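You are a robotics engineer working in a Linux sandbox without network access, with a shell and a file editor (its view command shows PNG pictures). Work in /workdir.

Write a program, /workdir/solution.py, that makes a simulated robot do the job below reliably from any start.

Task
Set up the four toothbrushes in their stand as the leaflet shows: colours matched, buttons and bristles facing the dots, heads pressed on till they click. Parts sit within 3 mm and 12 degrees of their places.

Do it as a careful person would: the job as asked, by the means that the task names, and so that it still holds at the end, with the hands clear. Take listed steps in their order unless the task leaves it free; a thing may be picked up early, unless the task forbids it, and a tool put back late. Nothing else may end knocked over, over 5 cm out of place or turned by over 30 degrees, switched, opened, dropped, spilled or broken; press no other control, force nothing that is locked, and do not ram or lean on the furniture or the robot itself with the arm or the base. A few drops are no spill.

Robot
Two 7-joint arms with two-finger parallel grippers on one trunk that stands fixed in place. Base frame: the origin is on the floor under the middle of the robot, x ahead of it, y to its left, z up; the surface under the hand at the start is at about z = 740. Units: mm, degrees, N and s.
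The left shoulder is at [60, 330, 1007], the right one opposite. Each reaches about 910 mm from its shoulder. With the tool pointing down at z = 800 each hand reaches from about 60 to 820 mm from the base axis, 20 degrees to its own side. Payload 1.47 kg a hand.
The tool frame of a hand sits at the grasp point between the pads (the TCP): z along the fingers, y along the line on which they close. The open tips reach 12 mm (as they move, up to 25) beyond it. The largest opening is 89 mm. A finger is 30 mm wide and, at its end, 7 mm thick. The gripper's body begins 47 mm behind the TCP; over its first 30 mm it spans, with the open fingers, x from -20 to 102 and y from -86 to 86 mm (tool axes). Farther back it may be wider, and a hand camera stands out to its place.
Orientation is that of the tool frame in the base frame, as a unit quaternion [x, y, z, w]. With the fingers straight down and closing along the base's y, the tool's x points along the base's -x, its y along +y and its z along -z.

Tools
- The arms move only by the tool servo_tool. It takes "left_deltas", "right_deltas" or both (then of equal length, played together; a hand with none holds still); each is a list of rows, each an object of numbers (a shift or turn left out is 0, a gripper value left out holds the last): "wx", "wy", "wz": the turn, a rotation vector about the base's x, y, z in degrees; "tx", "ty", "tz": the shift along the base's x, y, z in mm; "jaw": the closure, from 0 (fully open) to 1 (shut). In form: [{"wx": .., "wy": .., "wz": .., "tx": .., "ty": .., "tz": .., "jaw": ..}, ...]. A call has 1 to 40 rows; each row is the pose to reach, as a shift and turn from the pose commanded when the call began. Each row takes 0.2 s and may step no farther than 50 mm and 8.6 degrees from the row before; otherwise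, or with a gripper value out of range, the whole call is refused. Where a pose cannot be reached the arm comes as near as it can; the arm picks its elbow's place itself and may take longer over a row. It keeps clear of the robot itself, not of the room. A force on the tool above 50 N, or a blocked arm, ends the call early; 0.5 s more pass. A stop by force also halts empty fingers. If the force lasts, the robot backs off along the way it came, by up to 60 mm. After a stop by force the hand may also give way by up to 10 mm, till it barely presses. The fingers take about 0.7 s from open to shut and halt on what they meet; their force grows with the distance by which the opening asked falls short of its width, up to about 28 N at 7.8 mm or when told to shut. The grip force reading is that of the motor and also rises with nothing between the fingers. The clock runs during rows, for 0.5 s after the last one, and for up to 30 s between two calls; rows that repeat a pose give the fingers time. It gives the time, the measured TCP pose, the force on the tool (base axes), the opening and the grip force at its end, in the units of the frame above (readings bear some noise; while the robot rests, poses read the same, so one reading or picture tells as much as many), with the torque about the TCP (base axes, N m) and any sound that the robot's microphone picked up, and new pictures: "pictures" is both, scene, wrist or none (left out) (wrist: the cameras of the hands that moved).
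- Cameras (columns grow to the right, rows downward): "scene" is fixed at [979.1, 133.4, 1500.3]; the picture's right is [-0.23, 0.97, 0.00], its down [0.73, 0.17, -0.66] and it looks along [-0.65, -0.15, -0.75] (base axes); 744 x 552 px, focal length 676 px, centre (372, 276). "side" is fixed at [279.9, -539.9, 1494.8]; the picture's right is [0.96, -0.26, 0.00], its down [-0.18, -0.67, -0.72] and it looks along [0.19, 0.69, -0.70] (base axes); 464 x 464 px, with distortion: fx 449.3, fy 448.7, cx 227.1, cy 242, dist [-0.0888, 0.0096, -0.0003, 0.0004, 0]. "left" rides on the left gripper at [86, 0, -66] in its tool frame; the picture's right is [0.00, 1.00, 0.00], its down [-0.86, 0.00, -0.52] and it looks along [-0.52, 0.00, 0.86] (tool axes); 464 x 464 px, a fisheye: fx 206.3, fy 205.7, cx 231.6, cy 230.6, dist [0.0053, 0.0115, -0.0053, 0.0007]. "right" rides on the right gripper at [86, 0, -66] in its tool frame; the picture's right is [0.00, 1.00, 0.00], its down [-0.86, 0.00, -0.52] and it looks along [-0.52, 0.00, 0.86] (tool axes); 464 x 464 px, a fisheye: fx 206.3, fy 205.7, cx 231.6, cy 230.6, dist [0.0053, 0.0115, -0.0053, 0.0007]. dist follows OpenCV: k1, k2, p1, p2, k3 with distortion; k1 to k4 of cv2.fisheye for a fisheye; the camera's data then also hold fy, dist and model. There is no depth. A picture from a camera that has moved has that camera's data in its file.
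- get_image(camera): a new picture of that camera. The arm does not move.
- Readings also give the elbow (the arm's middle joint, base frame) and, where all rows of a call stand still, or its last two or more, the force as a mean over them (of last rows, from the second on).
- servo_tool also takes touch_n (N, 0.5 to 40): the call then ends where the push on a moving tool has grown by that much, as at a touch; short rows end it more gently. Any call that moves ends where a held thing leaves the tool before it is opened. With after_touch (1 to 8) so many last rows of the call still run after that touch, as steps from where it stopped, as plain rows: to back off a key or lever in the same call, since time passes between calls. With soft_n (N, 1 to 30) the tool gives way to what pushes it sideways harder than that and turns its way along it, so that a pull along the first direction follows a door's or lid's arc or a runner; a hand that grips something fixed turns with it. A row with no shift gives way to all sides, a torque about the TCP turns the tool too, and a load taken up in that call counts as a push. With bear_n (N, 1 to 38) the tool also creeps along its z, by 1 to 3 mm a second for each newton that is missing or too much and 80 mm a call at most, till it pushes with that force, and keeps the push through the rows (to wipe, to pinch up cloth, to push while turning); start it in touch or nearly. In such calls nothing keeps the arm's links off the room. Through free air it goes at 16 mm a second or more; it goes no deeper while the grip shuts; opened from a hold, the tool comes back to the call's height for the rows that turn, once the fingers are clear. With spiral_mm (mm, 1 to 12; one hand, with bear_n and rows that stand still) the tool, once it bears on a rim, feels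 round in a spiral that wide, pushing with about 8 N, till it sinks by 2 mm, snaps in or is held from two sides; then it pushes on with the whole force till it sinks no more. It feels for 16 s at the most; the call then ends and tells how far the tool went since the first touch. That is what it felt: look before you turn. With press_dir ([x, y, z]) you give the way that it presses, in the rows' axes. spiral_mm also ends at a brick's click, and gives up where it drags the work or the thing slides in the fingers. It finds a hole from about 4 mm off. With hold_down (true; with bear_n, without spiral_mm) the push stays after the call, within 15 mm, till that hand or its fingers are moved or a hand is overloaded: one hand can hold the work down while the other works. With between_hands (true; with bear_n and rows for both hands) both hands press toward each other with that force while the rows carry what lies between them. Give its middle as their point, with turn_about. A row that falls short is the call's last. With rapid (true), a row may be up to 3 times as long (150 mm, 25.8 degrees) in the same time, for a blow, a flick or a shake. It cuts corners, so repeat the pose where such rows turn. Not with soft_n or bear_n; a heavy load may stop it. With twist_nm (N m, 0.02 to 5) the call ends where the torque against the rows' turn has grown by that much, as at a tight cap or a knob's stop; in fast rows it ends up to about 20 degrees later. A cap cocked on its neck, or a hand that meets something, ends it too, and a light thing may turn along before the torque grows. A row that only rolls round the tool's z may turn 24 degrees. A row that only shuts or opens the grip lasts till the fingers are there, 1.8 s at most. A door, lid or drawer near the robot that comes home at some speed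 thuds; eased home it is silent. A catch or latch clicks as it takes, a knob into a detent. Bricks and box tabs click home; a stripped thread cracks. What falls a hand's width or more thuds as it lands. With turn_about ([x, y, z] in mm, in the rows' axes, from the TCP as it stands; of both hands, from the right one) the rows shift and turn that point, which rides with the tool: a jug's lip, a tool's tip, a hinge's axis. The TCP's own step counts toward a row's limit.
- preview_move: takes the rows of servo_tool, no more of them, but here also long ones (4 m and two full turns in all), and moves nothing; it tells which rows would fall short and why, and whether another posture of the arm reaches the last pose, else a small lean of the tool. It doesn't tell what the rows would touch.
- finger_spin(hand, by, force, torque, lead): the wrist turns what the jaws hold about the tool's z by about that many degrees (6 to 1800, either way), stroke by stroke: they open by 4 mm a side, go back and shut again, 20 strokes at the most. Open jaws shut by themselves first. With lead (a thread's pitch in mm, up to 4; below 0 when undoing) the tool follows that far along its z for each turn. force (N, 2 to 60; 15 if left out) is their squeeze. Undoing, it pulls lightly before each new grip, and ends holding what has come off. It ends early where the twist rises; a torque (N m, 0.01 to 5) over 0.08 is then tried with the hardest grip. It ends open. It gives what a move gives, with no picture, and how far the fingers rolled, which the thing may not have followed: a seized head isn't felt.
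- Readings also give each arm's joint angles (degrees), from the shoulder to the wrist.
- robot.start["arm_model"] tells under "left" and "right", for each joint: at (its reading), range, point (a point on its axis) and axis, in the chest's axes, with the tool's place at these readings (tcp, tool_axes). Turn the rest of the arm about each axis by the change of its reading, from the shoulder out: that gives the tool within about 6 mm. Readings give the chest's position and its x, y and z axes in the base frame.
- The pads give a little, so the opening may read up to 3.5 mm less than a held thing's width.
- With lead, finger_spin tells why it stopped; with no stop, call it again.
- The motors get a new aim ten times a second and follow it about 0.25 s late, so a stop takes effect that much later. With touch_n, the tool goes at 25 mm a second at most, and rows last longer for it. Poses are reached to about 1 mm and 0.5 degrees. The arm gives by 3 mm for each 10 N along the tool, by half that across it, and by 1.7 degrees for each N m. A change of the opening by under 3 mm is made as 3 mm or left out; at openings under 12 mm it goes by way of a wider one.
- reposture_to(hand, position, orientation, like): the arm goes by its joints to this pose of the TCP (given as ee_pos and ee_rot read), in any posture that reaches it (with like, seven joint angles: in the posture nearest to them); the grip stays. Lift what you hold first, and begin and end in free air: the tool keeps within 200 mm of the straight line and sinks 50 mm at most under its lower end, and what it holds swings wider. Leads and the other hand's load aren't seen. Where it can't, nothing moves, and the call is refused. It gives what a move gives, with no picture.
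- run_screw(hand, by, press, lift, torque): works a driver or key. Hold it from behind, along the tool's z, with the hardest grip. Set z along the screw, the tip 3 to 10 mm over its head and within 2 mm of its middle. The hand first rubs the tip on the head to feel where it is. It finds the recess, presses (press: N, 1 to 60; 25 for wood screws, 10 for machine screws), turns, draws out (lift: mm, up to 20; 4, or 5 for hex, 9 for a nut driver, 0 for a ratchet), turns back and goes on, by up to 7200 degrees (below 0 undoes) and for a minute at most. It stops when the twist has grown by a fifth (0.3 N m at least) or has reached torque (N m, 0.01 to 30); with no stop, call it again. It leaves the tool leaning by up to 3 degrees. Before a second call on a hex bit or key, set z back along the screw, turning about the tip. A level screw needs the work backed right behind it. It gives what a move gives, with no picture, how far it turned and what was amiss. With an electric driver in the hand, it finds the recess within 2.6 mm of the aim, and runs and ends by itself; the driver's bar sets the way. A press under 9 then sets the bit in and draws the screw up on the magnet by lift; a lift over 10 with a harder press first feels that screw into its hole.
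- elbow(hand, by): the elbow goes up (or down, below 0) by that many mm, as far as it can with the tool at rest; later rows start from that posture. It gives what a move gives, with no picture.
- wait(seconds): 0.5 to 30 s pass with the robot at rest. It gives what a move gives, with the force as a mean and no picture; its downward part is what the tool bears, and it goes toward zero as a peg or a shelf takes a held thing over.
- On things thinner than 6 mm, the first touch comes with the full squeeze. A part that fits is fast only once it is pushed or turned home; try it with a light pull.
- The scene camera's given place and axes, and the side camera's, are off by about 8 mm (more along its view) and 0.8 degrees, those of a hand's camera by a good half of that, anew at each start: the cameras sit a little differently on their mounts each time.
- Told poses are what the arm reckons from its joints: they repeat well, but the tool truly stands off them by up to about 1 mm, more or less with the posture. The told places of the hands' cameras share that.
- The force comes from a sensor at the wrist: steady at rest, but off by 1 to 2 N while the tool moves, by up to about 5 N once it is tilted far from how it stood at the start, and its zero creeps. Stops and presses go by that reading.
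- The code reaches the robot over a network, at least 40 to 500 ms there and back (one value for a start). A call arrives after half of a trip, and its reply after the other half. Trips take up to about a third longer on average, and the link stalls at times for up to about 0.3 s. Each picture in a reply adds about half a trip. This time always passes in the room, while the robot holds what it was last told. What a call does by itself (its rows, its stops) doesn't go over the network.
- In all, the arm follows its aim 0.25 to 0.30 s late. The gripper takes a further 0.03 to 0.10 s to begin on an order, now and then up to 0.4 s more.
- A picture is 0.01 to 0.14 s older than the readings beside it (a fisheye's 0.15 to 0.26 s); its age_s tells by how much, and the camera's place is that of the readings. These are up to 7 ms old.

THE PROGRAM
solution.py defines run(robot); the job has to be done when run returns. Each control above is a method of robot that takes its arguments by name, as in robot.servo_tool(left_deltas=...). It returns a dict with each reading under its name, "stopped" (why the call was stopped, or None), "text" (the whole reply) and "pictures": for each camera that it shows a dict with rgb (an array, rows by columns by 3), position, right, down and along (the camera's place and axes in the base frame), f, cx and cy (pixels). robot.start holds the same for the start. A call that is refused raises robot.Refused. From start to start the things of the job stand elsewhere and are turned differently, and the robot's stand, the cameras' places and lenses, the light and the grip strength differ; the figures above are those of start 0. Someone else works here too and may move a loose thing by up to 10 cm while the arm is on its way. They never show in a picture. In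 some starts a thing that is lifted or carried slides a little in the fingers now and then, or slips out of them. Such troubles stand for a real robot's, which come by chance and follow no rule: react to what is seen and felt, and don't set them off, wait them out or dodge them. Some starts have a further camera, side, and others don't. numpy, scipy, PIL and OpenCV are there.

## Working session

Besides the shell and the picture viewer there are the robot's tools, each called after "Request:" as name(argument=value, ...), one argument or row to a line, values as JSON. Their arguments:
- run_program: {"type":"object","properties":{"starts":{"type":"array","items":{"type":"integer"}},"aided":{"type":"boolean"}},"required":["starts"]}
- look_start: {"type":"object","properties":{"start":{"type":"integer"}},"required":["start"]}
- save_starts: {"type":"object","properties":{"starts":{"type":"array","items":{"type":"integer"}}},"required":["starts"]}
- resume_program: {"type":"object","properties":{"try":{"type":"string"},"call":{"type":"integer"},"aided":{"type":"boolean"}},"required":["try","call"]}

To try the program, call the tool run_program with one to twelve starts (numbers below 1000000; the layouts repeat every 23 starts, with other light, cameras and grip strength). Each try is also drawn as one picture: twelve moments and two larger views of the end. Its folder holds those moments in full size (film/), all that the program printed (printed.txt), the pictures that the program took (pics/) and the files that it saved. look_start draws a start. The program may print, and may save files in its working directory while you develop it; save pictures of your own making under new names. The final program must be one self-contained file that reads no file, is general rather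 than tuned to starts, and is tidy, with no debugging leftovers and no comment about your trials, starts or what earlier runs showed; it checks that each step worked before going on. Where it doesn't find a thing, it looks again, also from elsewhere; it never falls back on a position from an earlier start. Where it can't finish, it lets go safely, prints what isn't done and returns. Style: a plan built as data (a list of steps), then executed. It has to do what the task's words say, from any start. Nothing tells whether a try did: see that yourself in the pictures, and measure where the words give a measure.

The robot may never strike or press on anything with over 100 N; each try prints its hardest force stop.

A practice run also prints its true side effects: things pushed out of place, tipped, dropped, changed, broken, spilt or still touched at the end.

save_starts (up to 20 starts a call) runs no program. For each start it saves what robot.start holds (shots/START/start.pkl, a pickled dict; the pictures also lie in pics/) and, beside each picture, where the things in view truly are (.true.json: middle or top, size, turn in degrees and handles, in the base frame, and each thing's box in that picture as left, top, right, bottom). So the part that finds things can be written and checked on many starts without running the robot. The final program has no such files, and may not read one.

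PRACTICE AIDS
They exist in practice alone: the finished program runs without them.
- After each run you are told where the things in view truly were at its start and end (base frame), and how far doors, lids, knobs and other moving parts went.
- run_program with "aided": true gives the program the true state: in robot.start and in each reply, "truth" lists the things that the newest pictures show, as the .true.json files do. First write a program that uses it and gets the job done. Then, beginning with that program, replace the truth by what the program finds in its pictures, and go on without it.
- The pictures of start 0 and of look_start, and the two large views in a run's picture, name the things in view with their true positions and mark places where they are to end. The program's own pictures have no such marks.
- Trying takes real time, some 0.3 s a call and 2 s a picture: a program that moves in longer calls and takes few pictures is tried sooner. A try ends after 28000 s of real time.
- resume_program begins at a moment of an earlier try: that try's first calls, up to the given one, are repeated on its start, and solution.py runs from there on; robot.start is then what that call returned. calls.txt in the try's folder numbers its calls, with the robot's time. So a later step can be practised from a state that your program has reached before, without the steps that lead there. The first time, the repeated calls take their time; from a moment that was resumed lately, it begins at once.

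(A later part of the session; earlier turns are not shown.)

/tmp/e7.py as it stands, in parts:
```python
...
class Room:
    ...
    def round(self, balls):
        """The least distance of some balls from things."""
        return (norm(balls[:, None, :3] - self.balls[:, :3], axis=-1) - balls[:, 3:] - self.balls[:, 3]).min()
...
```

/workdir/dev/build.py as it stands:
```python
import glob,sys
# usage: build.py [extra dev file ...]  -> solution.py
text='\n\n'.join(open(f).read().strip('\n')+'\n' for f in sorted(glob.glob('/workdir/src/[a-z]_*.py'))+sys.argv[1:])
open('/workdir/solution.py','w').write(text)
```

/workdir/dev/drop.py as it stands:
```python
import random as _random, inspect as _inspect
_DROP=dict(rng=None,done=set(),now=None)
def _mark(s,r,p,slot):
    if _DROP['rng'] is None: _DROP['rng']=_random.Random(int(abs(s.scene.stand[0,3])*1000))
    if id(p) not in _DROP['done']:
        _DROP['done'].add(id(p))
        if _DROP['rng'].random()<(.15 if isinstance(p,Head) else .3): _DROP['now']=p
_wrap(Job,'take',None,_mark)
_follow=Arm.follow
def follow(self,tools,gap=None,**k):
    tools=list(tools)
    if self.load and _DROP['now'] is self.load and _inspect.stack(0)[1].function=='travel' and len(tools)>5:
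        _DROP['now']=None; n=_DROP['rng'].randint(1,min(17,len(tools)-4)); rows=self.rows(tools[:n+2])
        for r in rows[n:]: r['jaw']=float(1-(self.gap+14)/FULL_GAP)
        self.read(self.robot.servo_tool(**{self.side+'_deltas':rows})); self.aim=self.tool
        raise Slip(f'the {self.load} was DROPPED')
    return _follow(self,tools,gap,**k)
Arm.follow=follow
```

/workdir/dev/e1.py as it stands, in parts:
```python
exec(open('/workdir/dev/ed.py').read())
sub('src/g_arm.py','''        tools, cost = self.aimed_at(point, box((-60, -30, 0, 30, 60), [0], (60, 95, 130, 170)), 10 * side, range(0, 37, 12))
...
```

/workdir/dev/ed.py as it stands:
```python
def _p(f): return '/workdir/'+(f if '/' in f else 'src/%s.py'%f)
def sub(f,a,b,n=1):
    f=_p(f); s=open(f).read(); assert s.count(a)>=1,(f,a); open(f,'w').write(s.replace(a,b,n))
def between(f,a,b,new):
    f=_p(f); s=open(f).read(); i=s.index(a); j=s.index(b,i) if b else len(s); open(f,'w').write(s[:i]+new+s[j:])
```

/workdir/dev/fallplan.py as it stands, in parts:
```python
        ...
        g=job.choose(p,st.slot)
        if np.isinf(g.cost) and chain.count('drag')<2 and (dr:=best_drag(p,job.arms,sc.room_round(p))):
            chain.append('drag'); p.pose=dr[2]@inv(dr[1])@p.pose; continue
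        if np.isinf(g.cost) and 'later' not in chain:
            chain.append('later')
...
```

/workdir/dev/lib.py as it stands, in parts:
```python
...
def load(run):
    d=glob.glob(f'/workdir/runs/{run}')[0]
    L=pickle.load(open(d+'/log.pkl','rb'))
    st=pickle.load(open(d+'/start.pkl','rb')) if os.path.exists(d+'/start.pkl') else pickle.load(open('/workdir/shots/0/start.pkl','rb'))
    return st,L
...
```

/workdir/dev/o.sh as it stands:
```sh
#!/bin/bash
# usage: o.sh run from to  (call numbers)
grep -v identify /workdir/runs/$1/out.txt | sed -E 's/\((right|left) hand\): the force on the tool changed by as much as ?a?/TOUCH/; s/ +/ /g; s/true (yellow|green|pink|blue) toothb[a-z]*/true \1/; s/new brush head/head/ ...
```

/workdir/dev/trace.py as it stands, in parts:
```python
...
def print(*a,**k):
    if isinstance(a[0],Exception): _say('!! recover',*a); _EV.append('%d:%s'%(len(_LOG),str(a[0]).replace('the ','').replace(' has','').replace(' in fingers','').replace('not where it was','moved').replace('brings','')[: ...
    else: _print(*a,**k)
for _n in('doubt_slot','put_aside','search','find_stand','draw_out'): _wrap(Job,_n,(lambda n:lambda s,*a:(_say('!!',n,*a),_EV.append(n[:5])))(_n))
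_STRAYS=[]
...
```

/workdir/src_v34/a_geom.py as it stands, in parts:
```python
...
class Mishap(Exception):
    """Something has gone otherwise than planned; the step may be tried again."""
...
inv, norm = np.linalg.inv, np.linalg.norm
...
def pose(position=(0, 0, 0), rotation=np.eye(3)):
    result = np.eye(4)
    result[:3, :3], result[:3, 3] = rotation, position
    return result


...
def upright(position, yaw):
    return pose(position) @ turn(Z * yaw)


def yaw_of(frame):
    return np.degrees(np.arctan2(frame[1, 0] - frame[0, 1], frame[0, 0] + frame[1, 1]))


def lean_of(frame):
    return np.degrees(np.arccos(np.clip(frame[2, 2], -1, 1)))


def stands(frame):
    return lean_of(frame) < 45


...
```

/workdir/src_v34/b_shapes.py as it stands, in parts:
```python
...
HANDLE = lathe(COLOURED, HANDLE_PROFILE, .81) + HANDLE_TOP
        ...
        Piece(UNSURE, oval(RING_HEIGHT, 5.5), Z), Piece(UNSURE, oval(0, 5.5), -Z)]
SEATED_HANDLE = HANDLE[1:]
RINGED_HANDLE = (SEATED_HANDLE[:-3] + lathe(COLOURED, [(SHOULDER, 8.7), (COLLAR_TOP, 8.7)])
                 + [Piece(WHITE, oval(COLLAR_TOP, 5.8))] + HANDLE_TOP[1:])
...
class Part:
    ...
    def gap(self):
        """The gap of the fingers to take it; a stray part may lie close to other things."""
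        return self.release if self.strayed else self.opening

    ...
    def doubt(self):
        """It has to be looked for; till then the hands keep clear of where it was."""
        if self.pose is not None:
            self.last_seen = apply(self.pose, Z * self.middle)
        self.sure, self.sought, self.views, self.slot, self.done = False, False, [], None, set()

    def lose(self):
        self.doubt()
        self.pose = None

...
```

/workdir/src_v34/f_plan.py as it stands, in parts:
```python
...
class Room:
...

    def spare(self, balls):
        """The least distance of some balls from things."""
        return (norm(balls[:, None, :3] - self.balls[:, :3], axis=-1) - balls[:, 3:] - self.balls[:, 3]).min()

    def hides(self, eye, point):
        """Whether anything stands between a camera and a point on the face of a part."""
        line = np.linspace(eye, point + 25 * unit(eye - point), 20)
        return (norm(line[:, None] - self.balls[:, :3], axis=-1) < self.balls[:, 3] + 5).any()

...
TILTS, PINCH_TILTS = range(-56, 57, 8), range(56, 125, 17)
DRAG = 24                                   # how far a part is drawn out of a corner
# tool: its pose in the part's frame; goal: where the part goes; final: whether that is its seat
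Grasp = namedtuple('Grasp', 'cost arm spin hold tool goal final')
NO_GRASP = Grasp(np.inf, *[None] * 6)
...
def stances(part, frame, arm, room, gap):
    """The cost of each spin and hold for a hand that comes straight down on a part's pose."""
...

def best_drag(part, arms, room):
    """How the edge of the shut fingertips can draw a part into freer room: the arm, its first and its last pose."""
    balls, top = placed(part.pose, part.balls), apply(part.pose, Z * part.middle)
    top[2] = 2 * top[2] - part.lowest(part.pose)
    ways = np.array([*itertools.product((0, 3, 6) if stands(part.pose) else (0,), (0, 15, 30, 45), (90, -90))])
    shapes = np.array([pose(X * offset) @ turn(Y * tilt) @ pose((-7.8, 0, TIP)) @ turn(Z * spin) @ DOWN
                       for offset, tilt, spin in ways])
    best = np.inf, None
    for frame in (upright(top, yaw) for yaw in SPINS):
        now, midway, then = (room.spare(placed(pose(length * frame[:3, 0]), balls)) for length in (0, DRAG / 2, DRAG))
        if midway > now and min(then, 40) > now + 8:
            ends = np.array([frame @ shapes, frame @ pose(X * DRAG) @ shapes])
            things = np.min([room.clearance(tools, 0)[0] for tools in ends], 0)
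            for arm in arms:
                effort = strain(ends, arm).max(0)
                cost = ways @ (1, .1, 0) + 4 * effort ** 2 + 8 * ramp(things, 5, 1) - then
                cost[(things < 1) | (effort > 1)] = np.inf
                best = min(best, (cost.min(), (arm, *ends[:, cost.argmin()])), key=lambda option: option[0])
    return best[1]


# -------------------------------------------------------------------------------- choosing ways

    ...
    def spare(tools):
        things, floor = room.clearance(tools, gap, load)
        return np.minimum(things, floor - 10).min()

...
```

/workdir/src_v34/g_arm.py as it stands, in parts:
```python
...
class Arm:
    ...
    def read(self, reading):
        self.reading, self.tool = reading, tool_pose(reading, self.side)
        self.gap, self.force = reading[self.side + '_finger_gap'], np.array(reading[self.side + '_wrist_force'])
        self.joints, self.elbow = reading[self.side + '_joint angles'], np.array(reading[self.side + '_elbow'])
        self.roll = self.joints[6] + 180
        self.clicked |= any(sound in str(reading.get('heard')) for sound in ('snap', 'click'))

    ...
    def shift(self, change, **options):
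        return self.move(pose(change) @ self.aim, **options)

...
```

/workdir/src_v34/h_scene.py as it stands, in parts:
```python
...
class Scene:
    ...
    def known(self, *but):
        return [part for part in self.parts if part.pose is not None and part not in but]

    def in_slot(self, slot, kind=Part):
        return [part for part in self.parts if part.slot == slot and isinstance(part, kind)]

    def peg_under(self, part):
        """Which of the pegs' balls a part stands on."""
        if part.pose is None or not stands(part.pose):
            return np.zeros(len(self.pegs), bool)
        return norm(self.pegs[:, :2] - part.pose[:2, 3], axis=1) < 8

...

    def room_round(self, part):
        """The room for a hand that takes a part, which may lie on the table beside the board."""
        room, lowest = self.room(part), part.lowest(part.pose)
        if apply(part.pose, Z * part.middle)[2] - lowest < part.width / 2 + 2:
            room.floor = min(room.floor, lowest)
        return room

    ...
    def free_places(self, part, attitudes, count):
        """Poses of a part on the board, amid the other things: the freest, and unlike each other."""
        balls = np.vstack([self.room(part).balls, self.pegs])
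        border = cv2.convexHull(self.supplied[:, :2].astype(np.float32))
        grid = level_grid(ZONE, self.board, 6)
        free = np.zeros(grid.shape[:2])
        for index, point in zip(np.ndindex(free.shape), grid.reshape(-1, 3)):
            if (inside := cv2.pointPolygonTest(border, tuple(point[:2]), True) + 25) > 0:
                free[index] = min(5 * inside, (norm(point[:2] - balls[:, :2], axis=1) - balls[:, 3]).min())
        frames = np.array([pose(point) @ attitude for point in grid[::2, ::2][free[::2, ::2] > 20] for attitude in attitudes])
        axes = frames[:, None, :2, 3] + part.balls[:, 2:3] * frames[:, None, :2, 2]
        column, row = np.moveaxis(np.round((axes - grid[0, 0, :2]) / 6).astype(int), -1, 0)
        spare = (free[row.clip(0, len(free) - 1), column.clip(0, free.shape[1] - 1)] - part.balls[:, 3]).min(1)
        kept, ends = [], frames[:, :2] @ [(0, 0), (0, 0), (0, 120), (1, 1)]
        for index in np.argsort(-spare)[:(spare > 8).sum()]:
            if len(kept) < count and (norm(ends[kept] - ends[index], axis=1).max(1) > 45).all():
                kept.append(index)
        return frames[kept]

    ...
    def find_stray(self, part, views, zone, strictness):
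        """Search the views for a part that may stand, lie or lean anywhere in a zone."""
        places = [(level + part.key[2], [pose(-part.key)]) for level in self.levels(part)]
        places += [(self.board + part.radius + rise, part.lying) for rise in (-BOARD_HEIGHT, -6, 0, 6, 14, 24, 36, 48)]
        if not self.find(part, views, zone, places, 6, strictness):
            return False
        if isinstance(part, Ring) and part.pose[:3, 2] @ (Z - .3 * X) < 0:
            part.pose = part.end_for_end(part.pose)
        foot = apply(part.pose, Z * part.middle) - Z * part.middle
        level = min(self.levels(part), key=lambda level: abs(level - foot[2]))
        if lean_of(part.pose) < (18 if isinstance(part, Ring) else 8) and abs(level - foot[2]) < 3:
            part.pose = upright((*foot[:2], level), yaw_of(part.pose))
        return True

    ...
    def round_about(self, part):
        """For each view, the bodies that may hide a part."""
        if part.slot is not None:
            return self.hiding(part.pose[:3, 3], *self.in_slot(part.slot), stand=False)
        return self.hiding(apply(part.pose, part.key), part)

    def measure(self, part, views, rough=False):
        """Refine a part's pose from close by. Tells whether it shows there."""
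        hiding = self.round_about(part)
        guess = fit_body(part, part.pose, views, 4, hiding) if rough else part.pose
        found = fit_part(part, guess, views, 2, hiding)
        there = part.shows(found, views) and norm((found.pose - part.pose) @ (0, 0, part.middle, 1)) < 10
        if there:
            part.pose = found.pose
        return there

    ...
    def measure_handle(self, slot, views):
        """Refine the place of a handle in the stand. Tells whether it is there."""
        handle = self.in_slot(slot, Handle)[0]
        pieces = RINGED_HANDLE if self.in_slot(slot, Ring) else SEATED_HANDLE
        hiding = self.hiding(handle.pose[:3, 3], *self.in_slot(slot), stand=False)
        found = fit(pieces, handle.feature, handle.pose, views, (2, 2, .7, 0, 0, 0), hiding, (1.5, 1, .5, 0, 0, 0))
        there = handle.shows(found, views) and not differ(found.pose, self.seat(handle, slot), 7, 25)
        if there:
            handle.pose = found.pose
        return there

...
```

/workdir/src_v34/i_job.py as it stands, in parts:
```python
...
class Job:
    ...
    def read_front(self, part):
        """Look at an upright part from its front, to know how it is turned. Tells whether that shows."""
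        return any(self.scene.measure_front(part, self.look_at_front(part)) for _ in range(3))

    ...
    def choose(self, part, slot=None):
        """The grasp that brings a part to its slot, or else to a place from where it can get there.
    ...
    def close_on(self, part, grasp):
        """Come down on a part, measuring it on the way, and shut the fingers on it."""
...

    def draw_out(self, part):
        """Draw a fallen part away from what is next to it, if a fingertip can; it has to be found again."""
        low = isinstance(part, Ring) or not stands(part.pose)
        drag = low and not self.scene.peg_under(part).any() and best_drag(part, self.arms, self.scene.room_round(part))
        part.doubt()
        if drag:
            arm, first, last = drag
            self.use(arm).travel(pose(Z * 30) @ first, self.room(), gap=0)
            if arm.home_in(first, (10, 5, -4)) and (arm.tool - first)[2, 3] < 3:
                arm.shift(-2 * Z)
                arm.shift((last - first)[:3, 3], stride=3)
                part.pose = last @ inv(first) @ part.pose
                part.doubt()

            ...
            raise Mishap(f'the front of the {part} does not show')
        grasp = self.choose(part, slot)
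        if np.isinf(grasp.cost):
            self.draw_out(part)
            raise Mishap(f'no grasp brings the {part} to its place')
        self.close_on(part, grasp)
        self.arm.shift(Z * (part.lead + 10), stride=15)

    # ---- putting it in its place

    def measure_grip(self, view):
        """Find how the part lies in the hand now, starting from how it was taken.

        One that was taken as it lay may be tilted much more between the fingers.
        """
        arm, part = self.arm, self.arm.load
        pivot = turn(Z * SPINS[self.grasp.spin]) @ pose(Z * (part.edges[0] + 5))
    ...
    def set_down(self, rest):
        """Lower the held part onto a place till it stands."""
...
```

```bash
cd /workdir && bash dev/o.sh 024_start77 146 165 | grep -v -E "look_at|search|look_from" | cut -c1-150; echo; bash dev/o.sh 024_start74 337 344 | grep -v -E "look_at|search|look_from" | cut -c1-150; echo;  bash dev/o.sh 024_start79 104 112 | cut -c1-150; bash dev/o.sh 024_start78 106 112 | grep -E "stray|grasp"
```

```text
 stray blue ring 3 [674 -127 756] lean 0 true blue [674 -127] yaw-140 tilt0 z[752 760]
 stray blue ring 5 [674 -127 756] lean 0 true blue [674 -127] yaw-140 tilt0 z[752 760]
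== take blue ring slot 0
!! draw_out blue ring
!! recover no grasp brings the blue ring to its place
153 r t463 recover [673.4 -157.3 910.8 0.2 -0.1 90.2] F[-0.2 0.4 0.1] g49.6/0 
 stray blue ring 3 [673 -127 756] lean 0 true blue [674 -127] yaw-140 tilt0 z[752 760]
 stray blue ring 5 [674 -127 755] lean 20 true blue [674 -127] yaw-140 tilt0 z[752 760]
== take blue ring slot 0
 grasp right cost 99 tilt 32 at [8 0 -1] to [507 118 762] lean 40
161 r t500 travel/close_on [681.0 -141.3 835.3 11.9 3.6 122.5] F[0.0 0.3 -0.2] g26.8/0 
 measure RING [674.6 -127.6 752.0] yaw-58 lean4.8 d[1.0 0.1 0.4][-0.3 16.2 0.0] m0.86 s0.94 true blue [674 -127] yaw-140 tilt0 z[752 760]
162 r t502 close_on/take [684.6 -146.8 823.7 25.6 12.2 122.5] F[0.5 -0.1 -0.1] g26.8/0 
163 r t504 close_on/take [684.3 -145.7 782.2 25.5 12.3 122.5] F[0.0 -0.4 0.5] g26.8/0 TOUCH 
!! recover the blue ring cannot be got at
164 r t506 recover/run [684.4 -145.7 782.2 25.5 12.3 122.6] F[0.5 -0.3 0.0] g35.6/0 
165 r t507 recover [684.2 -145.9 841.9 25.4 12.4 122.5] F[0.3 -0.2 0.0] g35.6/0 

 stray pink ring 3 [615 -15 753] lean 36 true pink [615 -13] yaw-152 tilt0 z[752 760]
 stray pink ring 5 [615 -14 757] lean 21 true pink [615 -13] yaw-152 tilt0 z[752 760]
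== take pink ring slot 1
 grasp right cost 75 tilt 40 at [0 0 4] to [498 190 762] lean 40
341 r t1384 travel/close_on [622.1 -18.4 837.5 10.3 15.9 143.4] F[-1.4 0.6 -1.1] g26.8/0 
 measure RING [615.4 -13.7 751.7] yaw-36 lean4.7 d[-0.3 0.1 -0.9][1.3 16.5 0.0] m0.93 s0.94 true pink [615 -13] yaw-152 tilt0 z[752 760]
342 r t1386 close_on/take [626.5 -21.7 825.3 21.2 28.2 143.8] F[-1.3 1.4 -1.7] g26.8/0 
343 r t1390 close_on/take [626.1 -22.4 780.9 21.1 28.4 143.8] F[-2.2 0.3 -0.2] g26.8/0 TOUCH 
!! recover the pink ring cannot be got at
344 r t1391 recover/run [626.3 -22.1 780.9 21.0 28.4 143.8] F[-1.3 1.1 -1.2] g35.6/0 

104 l t351 tighten/recover [639.1 -32.2 942.8 -3.4 -7.2 153.1] F[0.3 -0.3 -0.4] g0.0/22 
!! search yellow ring 3
105 l t357 travel/look_at [583.1 -42.2 952.4 -0.1 0.2 8.3] F[-0.2 -0.3 0.0] g88.9/0 
106 l t359 travel/look_at [549.9 -105.6 952.1 -0.1 0.1 8.0] F[0.0 -0.5 0.3] g88.9/0 
107 l t363 travel/look_at [582.7 -41.5 952.0 -0.1 -0.1 98.2] F[0.2 -0.9 -0.1] g88.9/0 
 stray yellow ring 3 [614 -87 763] lean 38 true yellow marker [615 -86] yaw162 tilt0 z[752 760]
108 l t368 travel/use [400.4 430.5 1060.1 -0.1 -0.1 70.0] F[-0.2 0.2 0.1] g88.9/0 
109 r t372 travel/look_from [612.4 -86.6 931.9 -0.3 -0.2 -105.5] F[-0.1 -0.5 0.3] g49.9/0 
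110 r t377 travel/look_from [620.7 -115.3 857.4 -0.3 0.4 104.5] F[-0.1 -0.5 0.0] g49.9/0 
 stray yellow ring 5 [615 -87 756] lean 0 true yellow marker [615 -86] yaw162 tilt0 z[752 760]
== take yellow ring slot 3
!! draw_out yellow ring
111 r t392 travel/draw_out [622.8 -94.6 815.8 21.1 21.0 -135.5] F[-1.0 0.4 1.3] g0.0/20 
112 r t394 home_in/draw_out [623.2 -95.4 795.9 21.1 21.0 -135.5] F[-0.6 0.8 1.5] g0.0/20 
 stray blue ring 3 [575 -42 756] lean 0 true blue [575 -42] yaw-135 tilt0 z[752 760]
 stray blue ring 5 [576 -42 756] lean 0 true blue [575 -42] yaw-135 tilt0 z[752 760]
!! recover no grasp brings the blue ring to its place
```

```bash
cd /workdir && python3 - <<'E'
exec(open('dev/ed.py').read())
between('f_plan',"def best_drag(","# -------------------------------------------------------------------------------- choosing ways","")
sub('f_plan',"DRAG = 24                                   # how far a part is drawn out of a corner\n","")
between('f_plan',"    def spare(self, balls):","    def hides(","")
sub('h_scene',"(18 if isinstance(part, Ring) else 8)","(28 if isinstance(part, Ring) else 8)")
sub('h_scene','''    def room_round(self, part):
        """The room for a hand that takes a part, which may lie on the table beside the board."""
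        room, lowest = self.room(part), part.lowest(part.pose)
''','''    def room_round(self, part, *but):
        """The room for a hand that takes a part, which may lie on the table beside the board."""
        room, lowest = self.room(part, *but), part.lowest(part.pose)
''')
sub('h_scene','''    def peg_under(self, part):''','''    def riders(self, part):
        """What sits on a handle in the stand."""
        return [] if part.slot is None else self.in_slot(part.slot, (Ring, Head))

    def movable(self, *but):
        """The handles and heads that can be stood aside; a handle may take its ring along."""
        return [part for part in self.known(*but) if part.sure and part.keyed and lean_of(part.pose) < 5
                and not any(rider.keyed for rider in self.riders(part))]

    def peg_under(self, part):''')
sub('h_scene','''        balls = np.vstack([self.room(part).balls, self.pegs])
''','''        strays = [(*other.pose[:3, 3], 55) for other in self.known(part) if other.strayed and other.slot is None]
        balls = np.vstack([self.room(part).balls, self.pegs, *strays])
''')
sub('h_scene','''        hiding = self.round_about(part)
        guess = fit_body''','''        if isinstance(part, Handle) and part.slot is not None:
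            return self.measure_handle(part.slot, views)
        hiding = self.round_about(part)
        guess = fit_body''')
sub('h_scene',"pieces = RINGED_HANDLE if self.in_slot(slot, Ring) else SEATED_HANDLE","pieces = (RINGED_HANDLE if self.in_slot(slot, Ring) else handle.pieces)[1:]     # its foot is in the hole")
sub('b_shapes','''SEATED_HANDLE = HANDLE[1:]
RINGED_HANDLE = (SEATED_HANDLE[:-3] +''','''RINGED_HANDLE = (HANDLE[:-3] +''')
sub('b_shapes','''        """The gap of the fingers to take it; a stray part may lie close to other things."""
        return self.release if self.strayed else self.opening''','''        """The gap of the fingers to take it; narrow where other things may be close."""
        return self.release if self.strayed or self.slot is not None else self.opening''')
between('i_job',"    def draw_out(self, part):","    # ---- putting it in its place",'''    def in_the_way(self, part):
        """The few standing parts whose going would let a hand get at a fallen one."""
        def cost(gone):
            room = self.scene.room_round(part, *gone, *itertools.chain(*map(self.scene.riders, gone)))
            return min(stances(part, part.pose, arm, room, part.gap).min() for arm in self.arms)

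        obstacles = sorted(self.scene.movable(part), key=lambda other: -norm((other.pose - part.pose)[:2, 3]))
        bearable = cost(obstacles) + 10
        for other in obstacles:
            fewer = [obstacle for obstacle in obstacles if obstacle is not other]
            if cost(fewer) <= bearable:
                obstacles = fewer
        return obstacles

    def stand_aside(self, part):
        """Move a part to a free place, even out of the stand; the plan brings it back."""
        for ring in self.scene.riders(part):
            ring.lose()
            part.pieces = RINGED_HANDLE
        self.take(part, None)
        self.set_down(self.grasp.goal)

    def take(self, part, slot):
        """Take up a part to bring it toward a slot, or with none to a free place."""
        if part.keyed and part.slot is None and stands(part.pose) and not self.read_front(part):
            part.doubt()
            raise Mishap(f'the front of the {part} does not show')
        grasp = self.choose(part, slot)
        if np.isinf(grasp.cost) and slot is not None and (obstacles := self.in_the_way(part)):
            for obstacle in obstacles:
                self.stand_aside(obstacle)
            grasp = self.choose(part)
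        if np.isinf(grasp.cost):
            part.doubt()
            raise Mishap(f'no grasp brings the {part} to its place')
        self.close_on(part, grasp)
        self.arm.shift(Z * (part.lead + 10), stride=15)

''')
sub('dev/trace.py',"'find_stand','draw_out')","'find_stand','stand_aside')")
between('dev/fallplan.py',"        if np.isinf(g.cost) and chain.count('drag')","        if np.isinf(g.cost) and 'later'",'''        if np.isinf(g.cost) and chain.count('dig')<2 and (ob:=job.in_the_way(p)):
            chain+=['dig',str(len(ob))]; keep=[(q,q.pose,q.slot) for o in ob for q in [o]+sc.riders(o)]; ok=True
            for o in ob:
                for r in sc.riders(o): r.pose=r.slot=None
                g=job.choose(o)
                if np.isinf(g.cost) or not stands(g.goal): ok=False; chain.append('stuck'); break
                o.pose=g.goal; o.slot=None
            g=job.choose(p) if ok else NO_GRASP
            for q,f,sl in keep:
                if sl is not None: q.pose,q.slot=f,sl
            if np.isfinite(g.cost):
                chain.append('out'); p.pose=g.goal if not stands(g.goal) else upright((*g.goal[:2,3],752),yaw_of(g.goal)); continue
''')
E
grep -n "SEATED" src/*.py dev/*.py | cut -c1-120; (python3 dev/fallplan.py ring 60 2 & python3 dev/fallplan.py handle 40 3; wait)
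```

```text
handle {'rest seat': 26, 'later none(no take)': 2, 'bed rest seat': 11, 'dig 2 later rest seat': 1} 2.334489107131958
ring {'seat': 38, 'dig 1 out seat': 11, 'later none(no take)': 3, 'dig 2 out seat': 4, 'dig 3 out seat': 4} 16.576975345611572
```

```bash
cd /workdir && sed 's/(.15 if isinstance(p,Head) else .3)/(.5 if isinstance(p,Ring) else 0)/' dev/drop.py > dev/drop_ring.py && python3 dev/build.py dev/trace.py dev/drop_ring.py && python3 -c "import ast;ast.parse(open('solution.py').read())"
```

```text
(no output)
```

Request:
run_program(
  starts=[80,81,82,83],
  aided=true,
)

```text
start 80: the program ran to its end; ended at 838 s after 311 calls; force stops 2, the hardest at 50 N; side effects: none; picture: runs/025_start80/film.png
truly, at the start (base frame, mm): toothbrush stand middle [589.0, -23.0, 770.0], turned -52.0 degrees; blue toothbrush handle middle [466.0, 84.0, 818.0], turned -61.0 degrees; blue marker ring middle [635.0, -250.0, 764.0], turned -86.0 degrees; pink toothbrush handle middle [614.0, 180.0, 818.0], turned -116.0 degrees; pink marker ring middle [570.0, -254.0, 764.0], turned -86.0 degrees; green toothbrush handle middle [553.0, 120.0, 818.0], turned -86.0 degrees; green marker ring middle [631.0, -190.0, 764.0], turned -86.0 degrees; yellow toothbrush handle middle [484.0, 170.0, 818.0], turned -36.0 degrees; yellow marker ring middle [566.0, -195.0, 764.0], turned -86.0 degrees; new brush head middle [462.0, -32.0, 789.0], turned -86.0 degrees; new brush head middle [467.0, -98.0, 789.0], turned -51.0 degrees; new brush head middle [471.0, -161.0, 789.0], turned -111.0 degrees; new brush head middle [476.0, -227.0, 789.0], turned -71.0 degrees; grey work board middle [545.0, -46.0, 753.0], turned -86.0 degrees
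truly, at the end (base frame, mm): toothbrush stand middle [589.0, -23.0, 770.0], turned -52.0 degrees; blue toothbrush handle middle [545.0, 42.0, 828.0], turned -52.0 degrees; blue marker ring middle [545.0, 42.0, 870.0], turned 83.0 degrees; pink toothbrush handle middle [578.0, 2.0, 828.0], turned -51.0 degrees; pink marker ring middle [578.0, 2.0, 870.0], turned 68.0 degrees; green toothbrush handle middle [610.0, -40.0, 828.0], turned -51.0 degrees; green marker ring middle [610.0, -39.0, 870.0], turned 117.0 degrees; yellow toothbrush handle middle [642.0, -80.0, 828.0], turned -51.0 degrees; yellow marker ring middle [642.0, -80.0, 870.0], turned 86.0 degrees; new brush head middle [608.0, -41.0, 911.0], turned -51.0 degrees; new brush head middle [640.0, -81.0, 911.0], turned -51.0 degrees; new brush head middle [576.0, 0.0, 911.0], turned -52.0 degrees; new brush head middle [544.0, 41.0, 911.0], turned -50.0 degrees; boat funnel middle [545.0, 535.0, 762.0], turned -90.0 degrees; funnel crown middle [465.0, 611.0, 746.0], turned -90.0 degrees; boat funnel middle [545.0, 590.0, 762.0], turned -90.0 degrees
79:yellow ring was DROPPED; searc; 115:green ring was DROPPED; searc
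taps 111111111111
yaws b0 p1 g1 y1 n1 n1 n0 n2

start 81: the program ran to its end; ended at 908 s after 358 calls; force stops 0; side effects: none; picture: runs/025_start81/film.png
truly, at the start (base frame, mm): toothbrush stand middle [545.0, 56.0, 770.0], turned -92.0 degrees; blue toothbrush handle middle [434.0, 184.0, 818.0], turned -67.0 degrees; blue marker ring middle [568.0, -165.0, 764.0], turned -92.0 degrees; pink toothbrush handle middle [592.0, 264.0, 818.0], turned -122.0 degrees; pink marker ring middle [503.0, -163.0, 764.0], turned -92.0 degrees; green toothbrush handle middle [525.0, 211.0, 818.0], turned -92.0 degrees; green marker ring middle [570.0, -105.0, 764.0], turned -92.0 degrees; yellow toothbrush handle middle [462.0, 268.0, 818.0], turned -42.0 degrees; yellow marker ring middle [505.0, -103.0, 764.0], turned -92.0 degrees; new brush head middle [418.0, 70.0, 789.0], turned -92.0 degrees; new brush head middle [416.0, 4.0, 789.0], turned -57.0 degrees; new brush head middle [414.0, -59.0, 789.0], turned -117.0 degrees; new brush head middle [412.0, -126.0, 789.0], turned -77.0 degrees; grey work board middle [500.0, 47.0, 753.0], turned -92.0 degrees; toothbrush leaflet middle [795.0, -3.0, 873.0], turned -80.0 degrees
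truly, at the end (base frame, mm): toothbrush stand middle [545.0, 56.0, 770.0], turned -92.0 degrees; blue toothbrush handle middle [554.0, 133.0, 828.0], turned -93.0 degrees; blue marker ring middle [554.0, 133.0, 870.0], turned 51.0 degrees; pink toothbrush handle middle [552.0, 81.0, 828.0], turned -91.0 degrees; pink marker ring middle [552.0, 81.0, 870.0], turned 77.0 degrees; green toothbrush handle middle [550.0, 29.0, 828.0], turned -93.0 degrees; green marker ring middle [550.0, 29.0, 870.0], turned -84.0 degrees; yellow toothbrush handle middle [549.0, -22.0, 828.0], turned -92.0 degrees; yellow marker ring middle [549.0, -22.0, 870.0], turned 86.0 degrees; new brush head middle [546.0, -22.0, 911.0], turned -91.0 degrees; new brush head middle [548.0, 29.0, 911.0], turned -93.0 degrees; new brush head middle [550.0, 81.0, 911.0], turned -91.0 degrees; new brush head middle [552.0, 133.0, 911.0], turned -93.0 degrees
82:blue ring was DROPPED; searc; 142:pink ring was DROPPED; searc; 178:green ring was DROPPED; searc; 205:yellow ring was DROPPED; searc
taps 111181111111
yaws b-1 p1 g-1 y0 n1 n-1 n1 n-1

start 82: the program ran to its end; ended at 1086 s after 493 calls; force stops 0; side effects: none; picture: runs/025_start82/film.png
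truly, at the start (base frame, mm): toothbrush stand middle [555.0, -83.0, 770.0], turned 140.0 degrees; blue toothbrush handle middle [424.0, 55.0, 818.0], turned -63.0 degrees; blue marker ring middle [582.0, -284.0, 764.0], turned -88.0 degrees; pink toothbrush handle middle [575.0, 146.0, 818.0], turned -118.0 degrees; pink marker ring middle [517.0, -287.0, 764.0], turned -88.0 degrees; green toothbrush handle middle [512.0, 88.0, 818.0], turned -88.0 degrees; green marker ring middle [580.0, -224.0, 764.0], turned -88.0 degrees; yellow toothbrush handle middle [445.0, 141.0, 818.0], turned -38.0 degrees; yellow marker ring middle [515.0, -227.0, 764.0], turned -88.0 degrees; new brush head middle [416.0, -61.0, 789.0], turned -88.0 degrees; new brush head middle [419.0, -127.0, 789.0], turned -53.0 degrees; new brush head middle [421.0, -190.0, 789.0], turned -113.0 degrees; new brush head middle [424.0, -256.0, 789.0], turned -73.0 degrees; grey work board middle [499.0, -77.0, 753.0], turned -88.0 degrees
truly, at the end (base frame, mm): toothbrush stand middle [555.0, -83.0, 770.0], turned 140.0 degrees; blue toothbrush handle middle [611.0, -138.0, 828.0], turned 139.0 degrees; blue marker ring middle [611.0, -139.0, 870.0], turned -75.0 degrees; pink toothbrush handle middle [571.0, -105.0, 828.0], turned 139.0 degrees; pink marker ring middle [571.0, -105.0, 870.0], turned -92.0 degrees; green toothbrush handle middle [532.0, -71.0, 828.0], turned 138.0 degrees; green marker ring middle [532.0, -71.0, 870.0], turned -81.0 degrees; yellow toothbrush handle middle [492.0, -38.0, 828.0], turned 141.0 degrees; yellow marker ring middle [492.0, -38.0, 870.0], turned -123.0 degrees; new brush head middle [493.0, -36.0, 911.0], turned 144.0 degrees; new brush head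 middle [533.0, -69.0, 911.0], turned 139.0 degrees; new brush head middle [612.0, -137.0, 911.0], turned 139.0 degrees; new brush head middle [573.0, -103.0, 911.0], turned 133.0 degrees; boat funnel middle [495.0, 485.0, 762.0], turned -90.0 degrees; boat funnel middle [495.0, 540.0, 762.0], turned -90.0 degrees; upper deck middle [585.0, 550.0, 750.0], turned -90.0 degrees
114:green ring was DROPPED; searc; stand; stand; searc; searc; 200:yellow ring was DROPPED; searc; stand; searc; put_a; 397:teal head does not go on
taps 1111211111111e17
yaws b-1 p-1 g-2 y1 n4 n-1 n-1 n-7

start 83: the program ran to its end; ended at 752 s after 292 calls; force stops 0; side effects: none; picture: runs/025_start83/film.png
truly, at the start (base frame, mm): toothbrush stand middle [565.0, 10.0, 770.0], turned -90.0 degrees; blue toothbrush handle middle [451.0, 136.0, 818.0], turned -65.0 degrees; blue marker ring middle [593.0, -210.0, 764.0], turned -90.0 degrees; pink toothbrush handle middle [607.0, 219.0, 818.0], turned -120.0 degrees; pink marker ring middle [528.0, -210.0, 764.0], turned -90.0 degrees; green toothbrush handle middle [541.0, 165.0, 818.0], turned -90.0 degrees; green marker ring middle [594.0, -150.0, 764.0], turned -90.0 degrees; yellow toothbrush handle middle [477.0, 221.0, 818.0], turned -40.0 degrees; yellow marker ring middle [529.0, -150.0, 764.0], turned -90.0 degrees; new brush head middle [438.0, 21.0, 789.0], turned -90.0 degrees; new brush head middle [438.0, -45.0, 789.0], turned -55.0 degrees; new brush head middle [437.0, -108.0, 789.0], turned -115.0 degrees; new brush head middle [437.0, -175.0, 789.0], turned -75.0 degrees; grey work board middle [520.0, 0.0, 753.0], turned -90.0 degrees
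truly, at the end (base frame, mm): toothbrush stand middle [565.0, 10.0, 770.0], turned -91.0 degrees; blue toothbrush handle middle [572.0, 88.0, 828.0], turned -92.0 degrees; blue marker ring middle [572.0, 88.0, 870.0], turned 42.0 degrees; pink toothbrush handle middle [571.0, 35.0, 828.0], turned -89.0 degrees; pink marker ring middle [571.0, 36.0, 870.0], turned 79.0 degrees; green toothbrush handle middle [571.0, -17.0, 828.0], turned -94.0 degrees; green marker ring middle [571.0, -17.0, 870.0], turned 120.0 degrees; yellow toothbrush handle middle [570.0, -68.0, 828.0], turned -93.0 degrees; yellow marker ring middle [570.0, -68.0, 870.0], turned 95.0 degrees; new brush head middle [568.0, -68.0, 911.0], turned -89.0 degrees; new brush head middle [569.0, -17.0, 911.0], turned -90.0 degrees; new brush head middle [569.0, 35.0, 911.0], turned -90.0 degrees; new brush head middle [570.0, 88.0, 911.0], turned -90.0 degrees; boat funnel middle [545.0, 585.0, 762.0], turned -90.0 degrees; funnel crown middle [465.0, 661.0, 746.0], turned -90.0 degrees; funnel crown middle [465.0, 723.0, 746.0], turned -90.0 degrees
93:pink ring was DROPPED; searc; 131:yellow ring was DROPPED; searc
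taps 111111111211
yaws b-1 p2 g-3 y-2 n2 n1 n1 n1
```

```bash
cd /workdir && cat dev/taps.py | head -30; bash dev/o.sh 025_start82 330 362 | cut -c1-160
```

```text
# for multi-tap insertions: aimed offsets & estimated in-hand corrections
exec(open('/workdir/dev/lib.py').read())
for run in sys.argv[2:]:
    R=Run(os.path.basename(run))
    for kind,n,call,seat,grip,side in R.D['taps']:
        if n<int(sys.argv[1]): continue
        print(R.name,kind,n,'call',call,side,'seat',seat[:3,3])
        tool=tool_pose(R.L[call-1][1],side); cam=(tool@R.eyes[side].mount)[:3,3]; sight=unit((cam-seat[:3,3])*(1,1,0)); B=np.array([sight,np.cross(Z,sight)])
        for f in R.fits:
            if call-2<=f['call']<=call:
                d=inv(f['guess']@f['pivot'])@f['fit'][0]@f['pivot']; t=R.truth(f)
                print('   ',f['who'],f['name'],'foot',f['fit'][0][:3,3],'lean %.1f'%lean_of(f['fit'][0]),'d',d[:3,3],rotvec(d),'spread',f['fit'][1][:3],'m%.2f s%.2f'%f['fit'][2:],t and (t['centre'],t['tilt']))
        i=call; out=''
        while 'feel_in' in R.L[i][0] or 'press' in R.L[i][0]:
            w,o=R.L[i]; h=(tool_pose(o,side)@grip-seat)[:3,3]
            if o['stopped'] or 'press' in w: out+=' (%.1f,%.1f z%.1f)'%(*B@h,h[2])
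            i+=1
        print('   sight',sight[:2],out)
330 l t844 close_on/take [418.6 -128.9 781.9 14.6 -6.7 64.8] F[0.2 -0.1 0.7] g34.9/0 
 measure HEAD [422.9 -122.1 747.8] yaw-146 lean0.0 d[-1.2 -0.5 -0.7][0.0 0.0 -0.9] m0.66 s0.88 true head [419 -127] yaw-143 tilt0 z[752 827]
331 l t846 close_on [419.6 -128.4 780.8 14.6 -6.5 65.0] F[0.5 0.0 0.8] g34.9/0 
332 l t847 close_on/take [419.7 -128.9 781.0 14.6 -6.5 65.0] F[0.3 -0.2 1.0] g13.7/28 
333 l t848 take [419.4 -128.8 811.5 14.6 -6.5 64.8] F[0.6 0.0 0.2] g13.7/28 held [422.5 -121.9 778.3]
334 l t853 travel/line_up [486.4 -89.4 930.8 -3.1 -1.3 179.1] F[0.4 -0.2 0.4] g13.7/28 held [489.1 -91.2 897.0]
335 l t857 travel/line_up [532.1 -62.5 958.5 -16.0 2.3 -100.2] F[0.5 0.1 0.6] g13.7/28 held [531.0 -70.0 925.4]
 <genexpr> HEAD [530.8 -71.1 926.1] yaw49 lean0.5 d[-1.2 0.1 0.8][-0.4 -0.1 -0.1] m-0.00 s0.78 true head [533 -65] yaw51 tilt1 z[930 1005]
336 l t858 line_up/give [531.7 -61.2 935.7 -15.8 2.7 -100.1] F[0.9 -0.6 0.6] g13.7/28 held [530.2 -69.7 903.3]
 <genexpr> HEAD [530.1 -69.3 903.5] yaw49 lean0.2 d[-0.8 0.2 1.0][-0.3 -0.1 -0.2] m0.00 s0.80 true head [532 -64] yaw51 tilt0 z[907 982]
 seat [531.3 -70.2 872.6] cost 2.0 tilt 16 spin 30
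337 l t860 home_in/feel_in [532.9 -62.2 929.5 -15.8 2.8 -100.2] F[0.5 -0.4 0.4] g13.7/28 held [531.3 -70.4 897.3]
338 l t860 home_in/feel_in [532.9 -62.1 927.5 -15.8 2.8 -100.2] F[0.5 -0.4 0.8] g13.7/28 held [531.3 -70.3 895.3]
339 l t862 home_in/feel_in [533.8 -62.1 922.8 -15.8 2.7 -100.1] F[0.6 -0.2 1.5] g13.7/28 TOUCHw held [532.3 -70.3 890.6]
340 l t863 feel_in [532.9 -61.9 929.8 -15.7 2.9 -100.2] F[0.8 -0.4 0.5] g13.7/28 held [531.3 -70.1 897.6]
341 l t864 home_in/feel_in [532.2 -63.2 930.1 -15.8 2.6 -99.6] F[0.5 -0.5 0.6] g13.7/28 held [530.7 -71.4 897.9]
342 l t864 home_in/feel_in [533.1 -63.2 927.4 -15.9 2.6 -99.6] F[1.0 0.0 0.7] g13.7/28 held [531.6 -71.4 895.2]
343 l t866 home_in/feel_in [533.2 -63.7 922.8 -15.8 2.6 -99.6] F[0.4 0.1 1.6] g13.7/28 TOUCHw held [531.7 -71.9 890.6]
344 l t866 feel_in [532.8 -63.3 930.8 -15.8 2.6 -99.6] F[0.8 -0.3 0.7] g13.7/28 held [531.3 -71.5 898.6]
345 l t867 home_in/feel_in [532.9 -63.5 929.8 -16.1 3.1 -99.6] F[0.7 -0.3 0.7] g13.7/28 held [531.1 -71.8 897.7]
346 l t868 home_in/feel_in [532.7 -62.4 927.3 -16.1 3.1 -99.6] F[0.8 -0.2 0.6] g13.7/28 held [530.9 -70.7 895.2]
347 l t869 home_in/feel_in [533.5 -63.0 922.8 -16.2 2.9 -99.6] F[0.8 -0.1 1.1] g13.7/28 TOUCHw held [531.8 -71.4 890.7]
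348 l t870 feel_in [532.0 -62.5 930.2 -16.2 2.9 -99.6] F[1.0 -0.3 0.5] g13.7/28 held [530.3 -70.9 898.1]
349 l t871 home_in/feel_in [532.7 -63.6 929.1 -16.2 2.9 -99.6] F[1.0 -0.1 1.0] g13.7/28 held [531.0 -72.0 897.0]
350 l t872 home_in/feel_in [532.4 -62.6 927.7 -16.1 2.8 -99.6] F[0.4 -0.2 0.8] g13.7/28 held [530.8 -70.9 895.6]
351 l t873 home_in/feel_in [532.9 -63.1 922.7 -16.1 2.8 -99.6] F[0.5 -0.4 1.3] g13.7/28 TOUCHw held [531.3 -71.4 890.6]
352 l t874 feel_in [532.3 -62.7 929.9 -16.2 2.9 -99.6] F[1.1 -0.3 0.1] g13.7/28 held [530.6 -71.1 897.8]
353 l t875 home_in/feel_in [532.4 -62.7 930.1 -15.5 2.5 -99.6] F[1.1 -0.3 0.4] g13.7/27 held [531.0 -70.7 897.9]
354 l t876 home_in/feel_in [532.3 -62.2 927.2 -15.6 2.6 -99.7] F[0.5 0.0 0.4] g13.7/28 held [530.8 -70.3 895.0]
355 l t877 home_in/feel_in [533.1 -62.3 922.6 -15.6 2.6 -99.7] F[0.6 -0.6 0.9] g13.7/28 TOUCHw held [531.6 -70.4 890.4]
356 l t878 feel_in [532.4 -61.9 931.1 -15.5 2.5 -99.5] F[0.9 -0.1 0.5] g13.7/28 held [531.0 -69.9 898.9]
357 l t879 home_in/feel_in [532.8 -62.9 930.0 -16.3 2.8 -99.5] F[0.7 0.1 0.7] g13.7/28 held [531.2 -71.3 897.9]
358 l t879 home_in/feel_in [532.3 -62.9 927.8 -16.2 2.8 -99.6] F[0.6 0.0 0.7] g13.7/27 held [530.7 -71.3 895.7]
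359 l t881 home_in/feel_in [532.1 -63.3 922.6 -16.2 2.8 -99.6] F[0.9 -0.2 1.1] g13.7/28 TOUCHw held [530.5 -71.7 890.5]
360 l t882 feel_in [531.5 -62.3 930.3 -15.9 2.8 -99.6] F[0.7 0.0 0.4] g13.7/28 held [529.9 -70.6 898.1]
361 l t882 home_in/feel_in [532.9 -63.2 929.3 -15.9 2.8 -99.5] F[0.5 -0.3 0.7] g13.7/28 held [531.3 -71.5 897.1]
362 l t883 home_in/feel_in [531.5 -62.5 927.7 -15.9 2.8 -99.6] F[0.9 -0.3 0.9] g13.7/28 held [529.9 -70.8 895.5]
```

```bash
cd /workdir && bash dev/o.sh 025_start82 325 330 | cut -c1-160; python3 - <<'E'
exec(open('dev/lib.py').read())
from collections import defaultdict
D=defaultdict(list)
for d in sorted(glob.glob('runs/02[1-5]_*')):
    try: F=pickle.load(open(d+'/fits.pkl','rb'))
    except Exception as e: continue
    st=[f for f in F['fits'] if f['who']=='measure_stand'][0]['fit'][0]
    row=[]
    for f in F['fits']:
        if f['name']=='HEAD' and f['who']=='measure' and len(f['views'])==2 and f['fit'][0][2,3]<760 and lean_of(f['fit'][0])<3: row.append(f['fit'][0][2,3]-(st[2,3]-36))
    print(d[5:],'stand z %.1f'%st[2,3],np.array(row).round(1),[t[1] for t in F['taps'] if t[0]=='He'])
E
```

```text
325 r t826 click [570.6 -105.5 993.2 0.1 0.1 -135.1] F[0.7 0.5 -0.3] g0.0/23 
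== take teal head slot 2
326 r t830 travel/use [398.7 -430.3 1059.5 0.4 0.1 -70.0] F[0.6 0.3 0.0] g0.0/22 
327 l t835 travel/look_from [388.8 -143.7 874.9 0.2 0.2 29.7] F[0.7 -0.1 1.0] g49.6/0 
 measure HEAD [421.9 -125.7 749.8] yaw-147 lean0.0 d[-0.1 0.3 -0.8][0.0 0.0 -1.1] m0.75 s0.85 true head [419 -127] yaw-143 tilt0 z[752 827]
 front True
 grasp left cost 4 tilt 16 at [-0 0 9] final
328 l t840 travel/close_on [417.9 -131.4 863.1 14.5 -7.0 62.8] F[0.8 -0.3 0.7] g34.9/0 
 measure HEAD [422.2 -123.3 748.6] yaw-145 lean0.0 d[-0.3 -0.4 -0.4][0.0 0.0 1.9] m0.77 s0.89 true head [419 -127] yaw-143 tilt0 z[752 827]
329 l t840 close_on/take [418.4 -129.2 853.8 14.6 -6.7 64.8] F[0.5 -0.2 0.9] g34.9/0 
330 l t844 close_on/take [418.6 -128.9 781.9 14.6 -6.7 64.8] F[0.2 -0.1 0.7] g34.9/0 
 measure HEAD [422.9 -122.1 747.8] yaw-146 lean0.0 d[-1.2 -0.5 -0.7][0.0 0.0 -0.9] m0.66 s0.88 true head [419 -127] yaw-143 tilt0 z[752 827]
021_start46 stand z 787.1 [-0.6 -1.9 -0.3 -0.3] [1, 1]
021_start47 stand z 786.9 [-0.2 -0.1 -0.   0.7] [1, 1]
021_start48 stand z 786.5 [-0.2 -0.2  0.1 -0.4  0.3] [14, 1, 1, 1]
021_start49 stand z 787.7 [-2.2 -0.8 -1.1] [1, 1, 2]
021_start50 stand z 787.3 [-0.3 -0.  -0.7 -1.8  0.4  0.2] [1, 1, 1]
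021_start51 stand z 787.3 [-0.3] []
021_start52 stand z 785.9 [1.4 0.5 1.5 0.6] [1]
021_start53 stand z 787.5 [-0.6 -2.3  0.4 -1.8] [1, 1, 1]
021_start54 stand z 787.7 [-0.4 -0.7] [1, 1]
021_start55 stand z 787.7 [ 0.4 -0.9] [1, 1]
021_start56 stand z 788.0 [-1.5 -1.3 -0.8 -1.1] [1, 1, 1]
021_start57 stand z 787.4 [ 0.2 -0.3 -0.3  0.2] [1]
022_start58 stand z 787.3 [-1.3 -1.  -0.7] [1, 1, 2]
022_start59 stand z 787.4 [-0.   0.9 -0.4  0. ] [1, 1, 1, 3, 10, 1]
022_start60 stand z 788.0 [-0.8 -0.  -1. ] [1, 1, 1]
022_start61 stand z 787.4 [0.  0.2 0.4 0. ] [1, 1]
022_start62 stand z 787.6 [-0.6 -0.6  0.2 -0.1] [1, 1, 1]
022_start63 stand z 788.1 [-0.5 -1.2  0.  -1.1] [1, 1, 1]
022_start64 stand z 787.4 [-0.1 -0.4  0.2 -0.3] [1, 1, 1, 1]
022_start65 stand z 787.1 [ 0.1 -0.8 -0.2] [1, 1, 1]
023_start66 stand z 787.0 [-0.7  0.2  0.3 -0.2] [1, 1, 1, 1]
023_start67 stand z 787.1 [-0.  -1.1  0.  -0.5] [1, 1, 1]
023_start68 stand z 786.9 [-0.9  0.  -0.6 -1.6] [2, 4, 1, 1]
023_start69 stand z 788.5 [-1.8 -1.8 -2.1 -0.6] [1, 1, 1, 6, 2, 1, 14, 13]
023_start70 stand z 787.1 [ 1.  -0.3  0.1  0.3] [1, 1, 14, 3, 8]
023_start71 stand z 787.4 [-2.1 -0.7 -0.8  0.7] [1, 11, 1, 1]
023_start72 stand z 786.8 [ 0.6 -0.6  0.2] [1, 1, 1]
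023_start73 stand z 787.2 [-0.3 -0.1 -1.   0.1] [1, 2, 1]
024_start74 stand z 787.1 [-0.8 -1.3] [1, 1]
024_start75 stand z 788.0 [-0.4 -0.  -0.8 -0.4] [1, 1, 14, 2, 1]
024_start76 stand z 787.0 [-1.1 -0.6 -0.   0.8] [1, 1, 1, 1]
024_start77 stand z 787.1 [-1.4 -0.6 -0.2] [1, 1, 1]
024_start78 stand z 787.2 [-1.4 -0.7  0.1  0.3] [2, 1]
024_start79 stand z 787.6 [-0.3 -0.6 -0.3 -1.4] [1, 1, 1]
025_start80 stand z 787.4 [-0.6  0.3  0.1  0.5] [1, 1, 1, 1]
025_start81 stand z 787.0 [-0.   0.5  0.1  0.1] [1, 1, 1, 1]
025_start82 stand z 787.0 [-0.8 -0.3 -3.1  0.1 -1.9] [1, 1, 14, 1, 7]
025_start83 stand z 787.7 [ 0.3 -0.1  0.1 -0.8] [1, 2, 1, 1]
```

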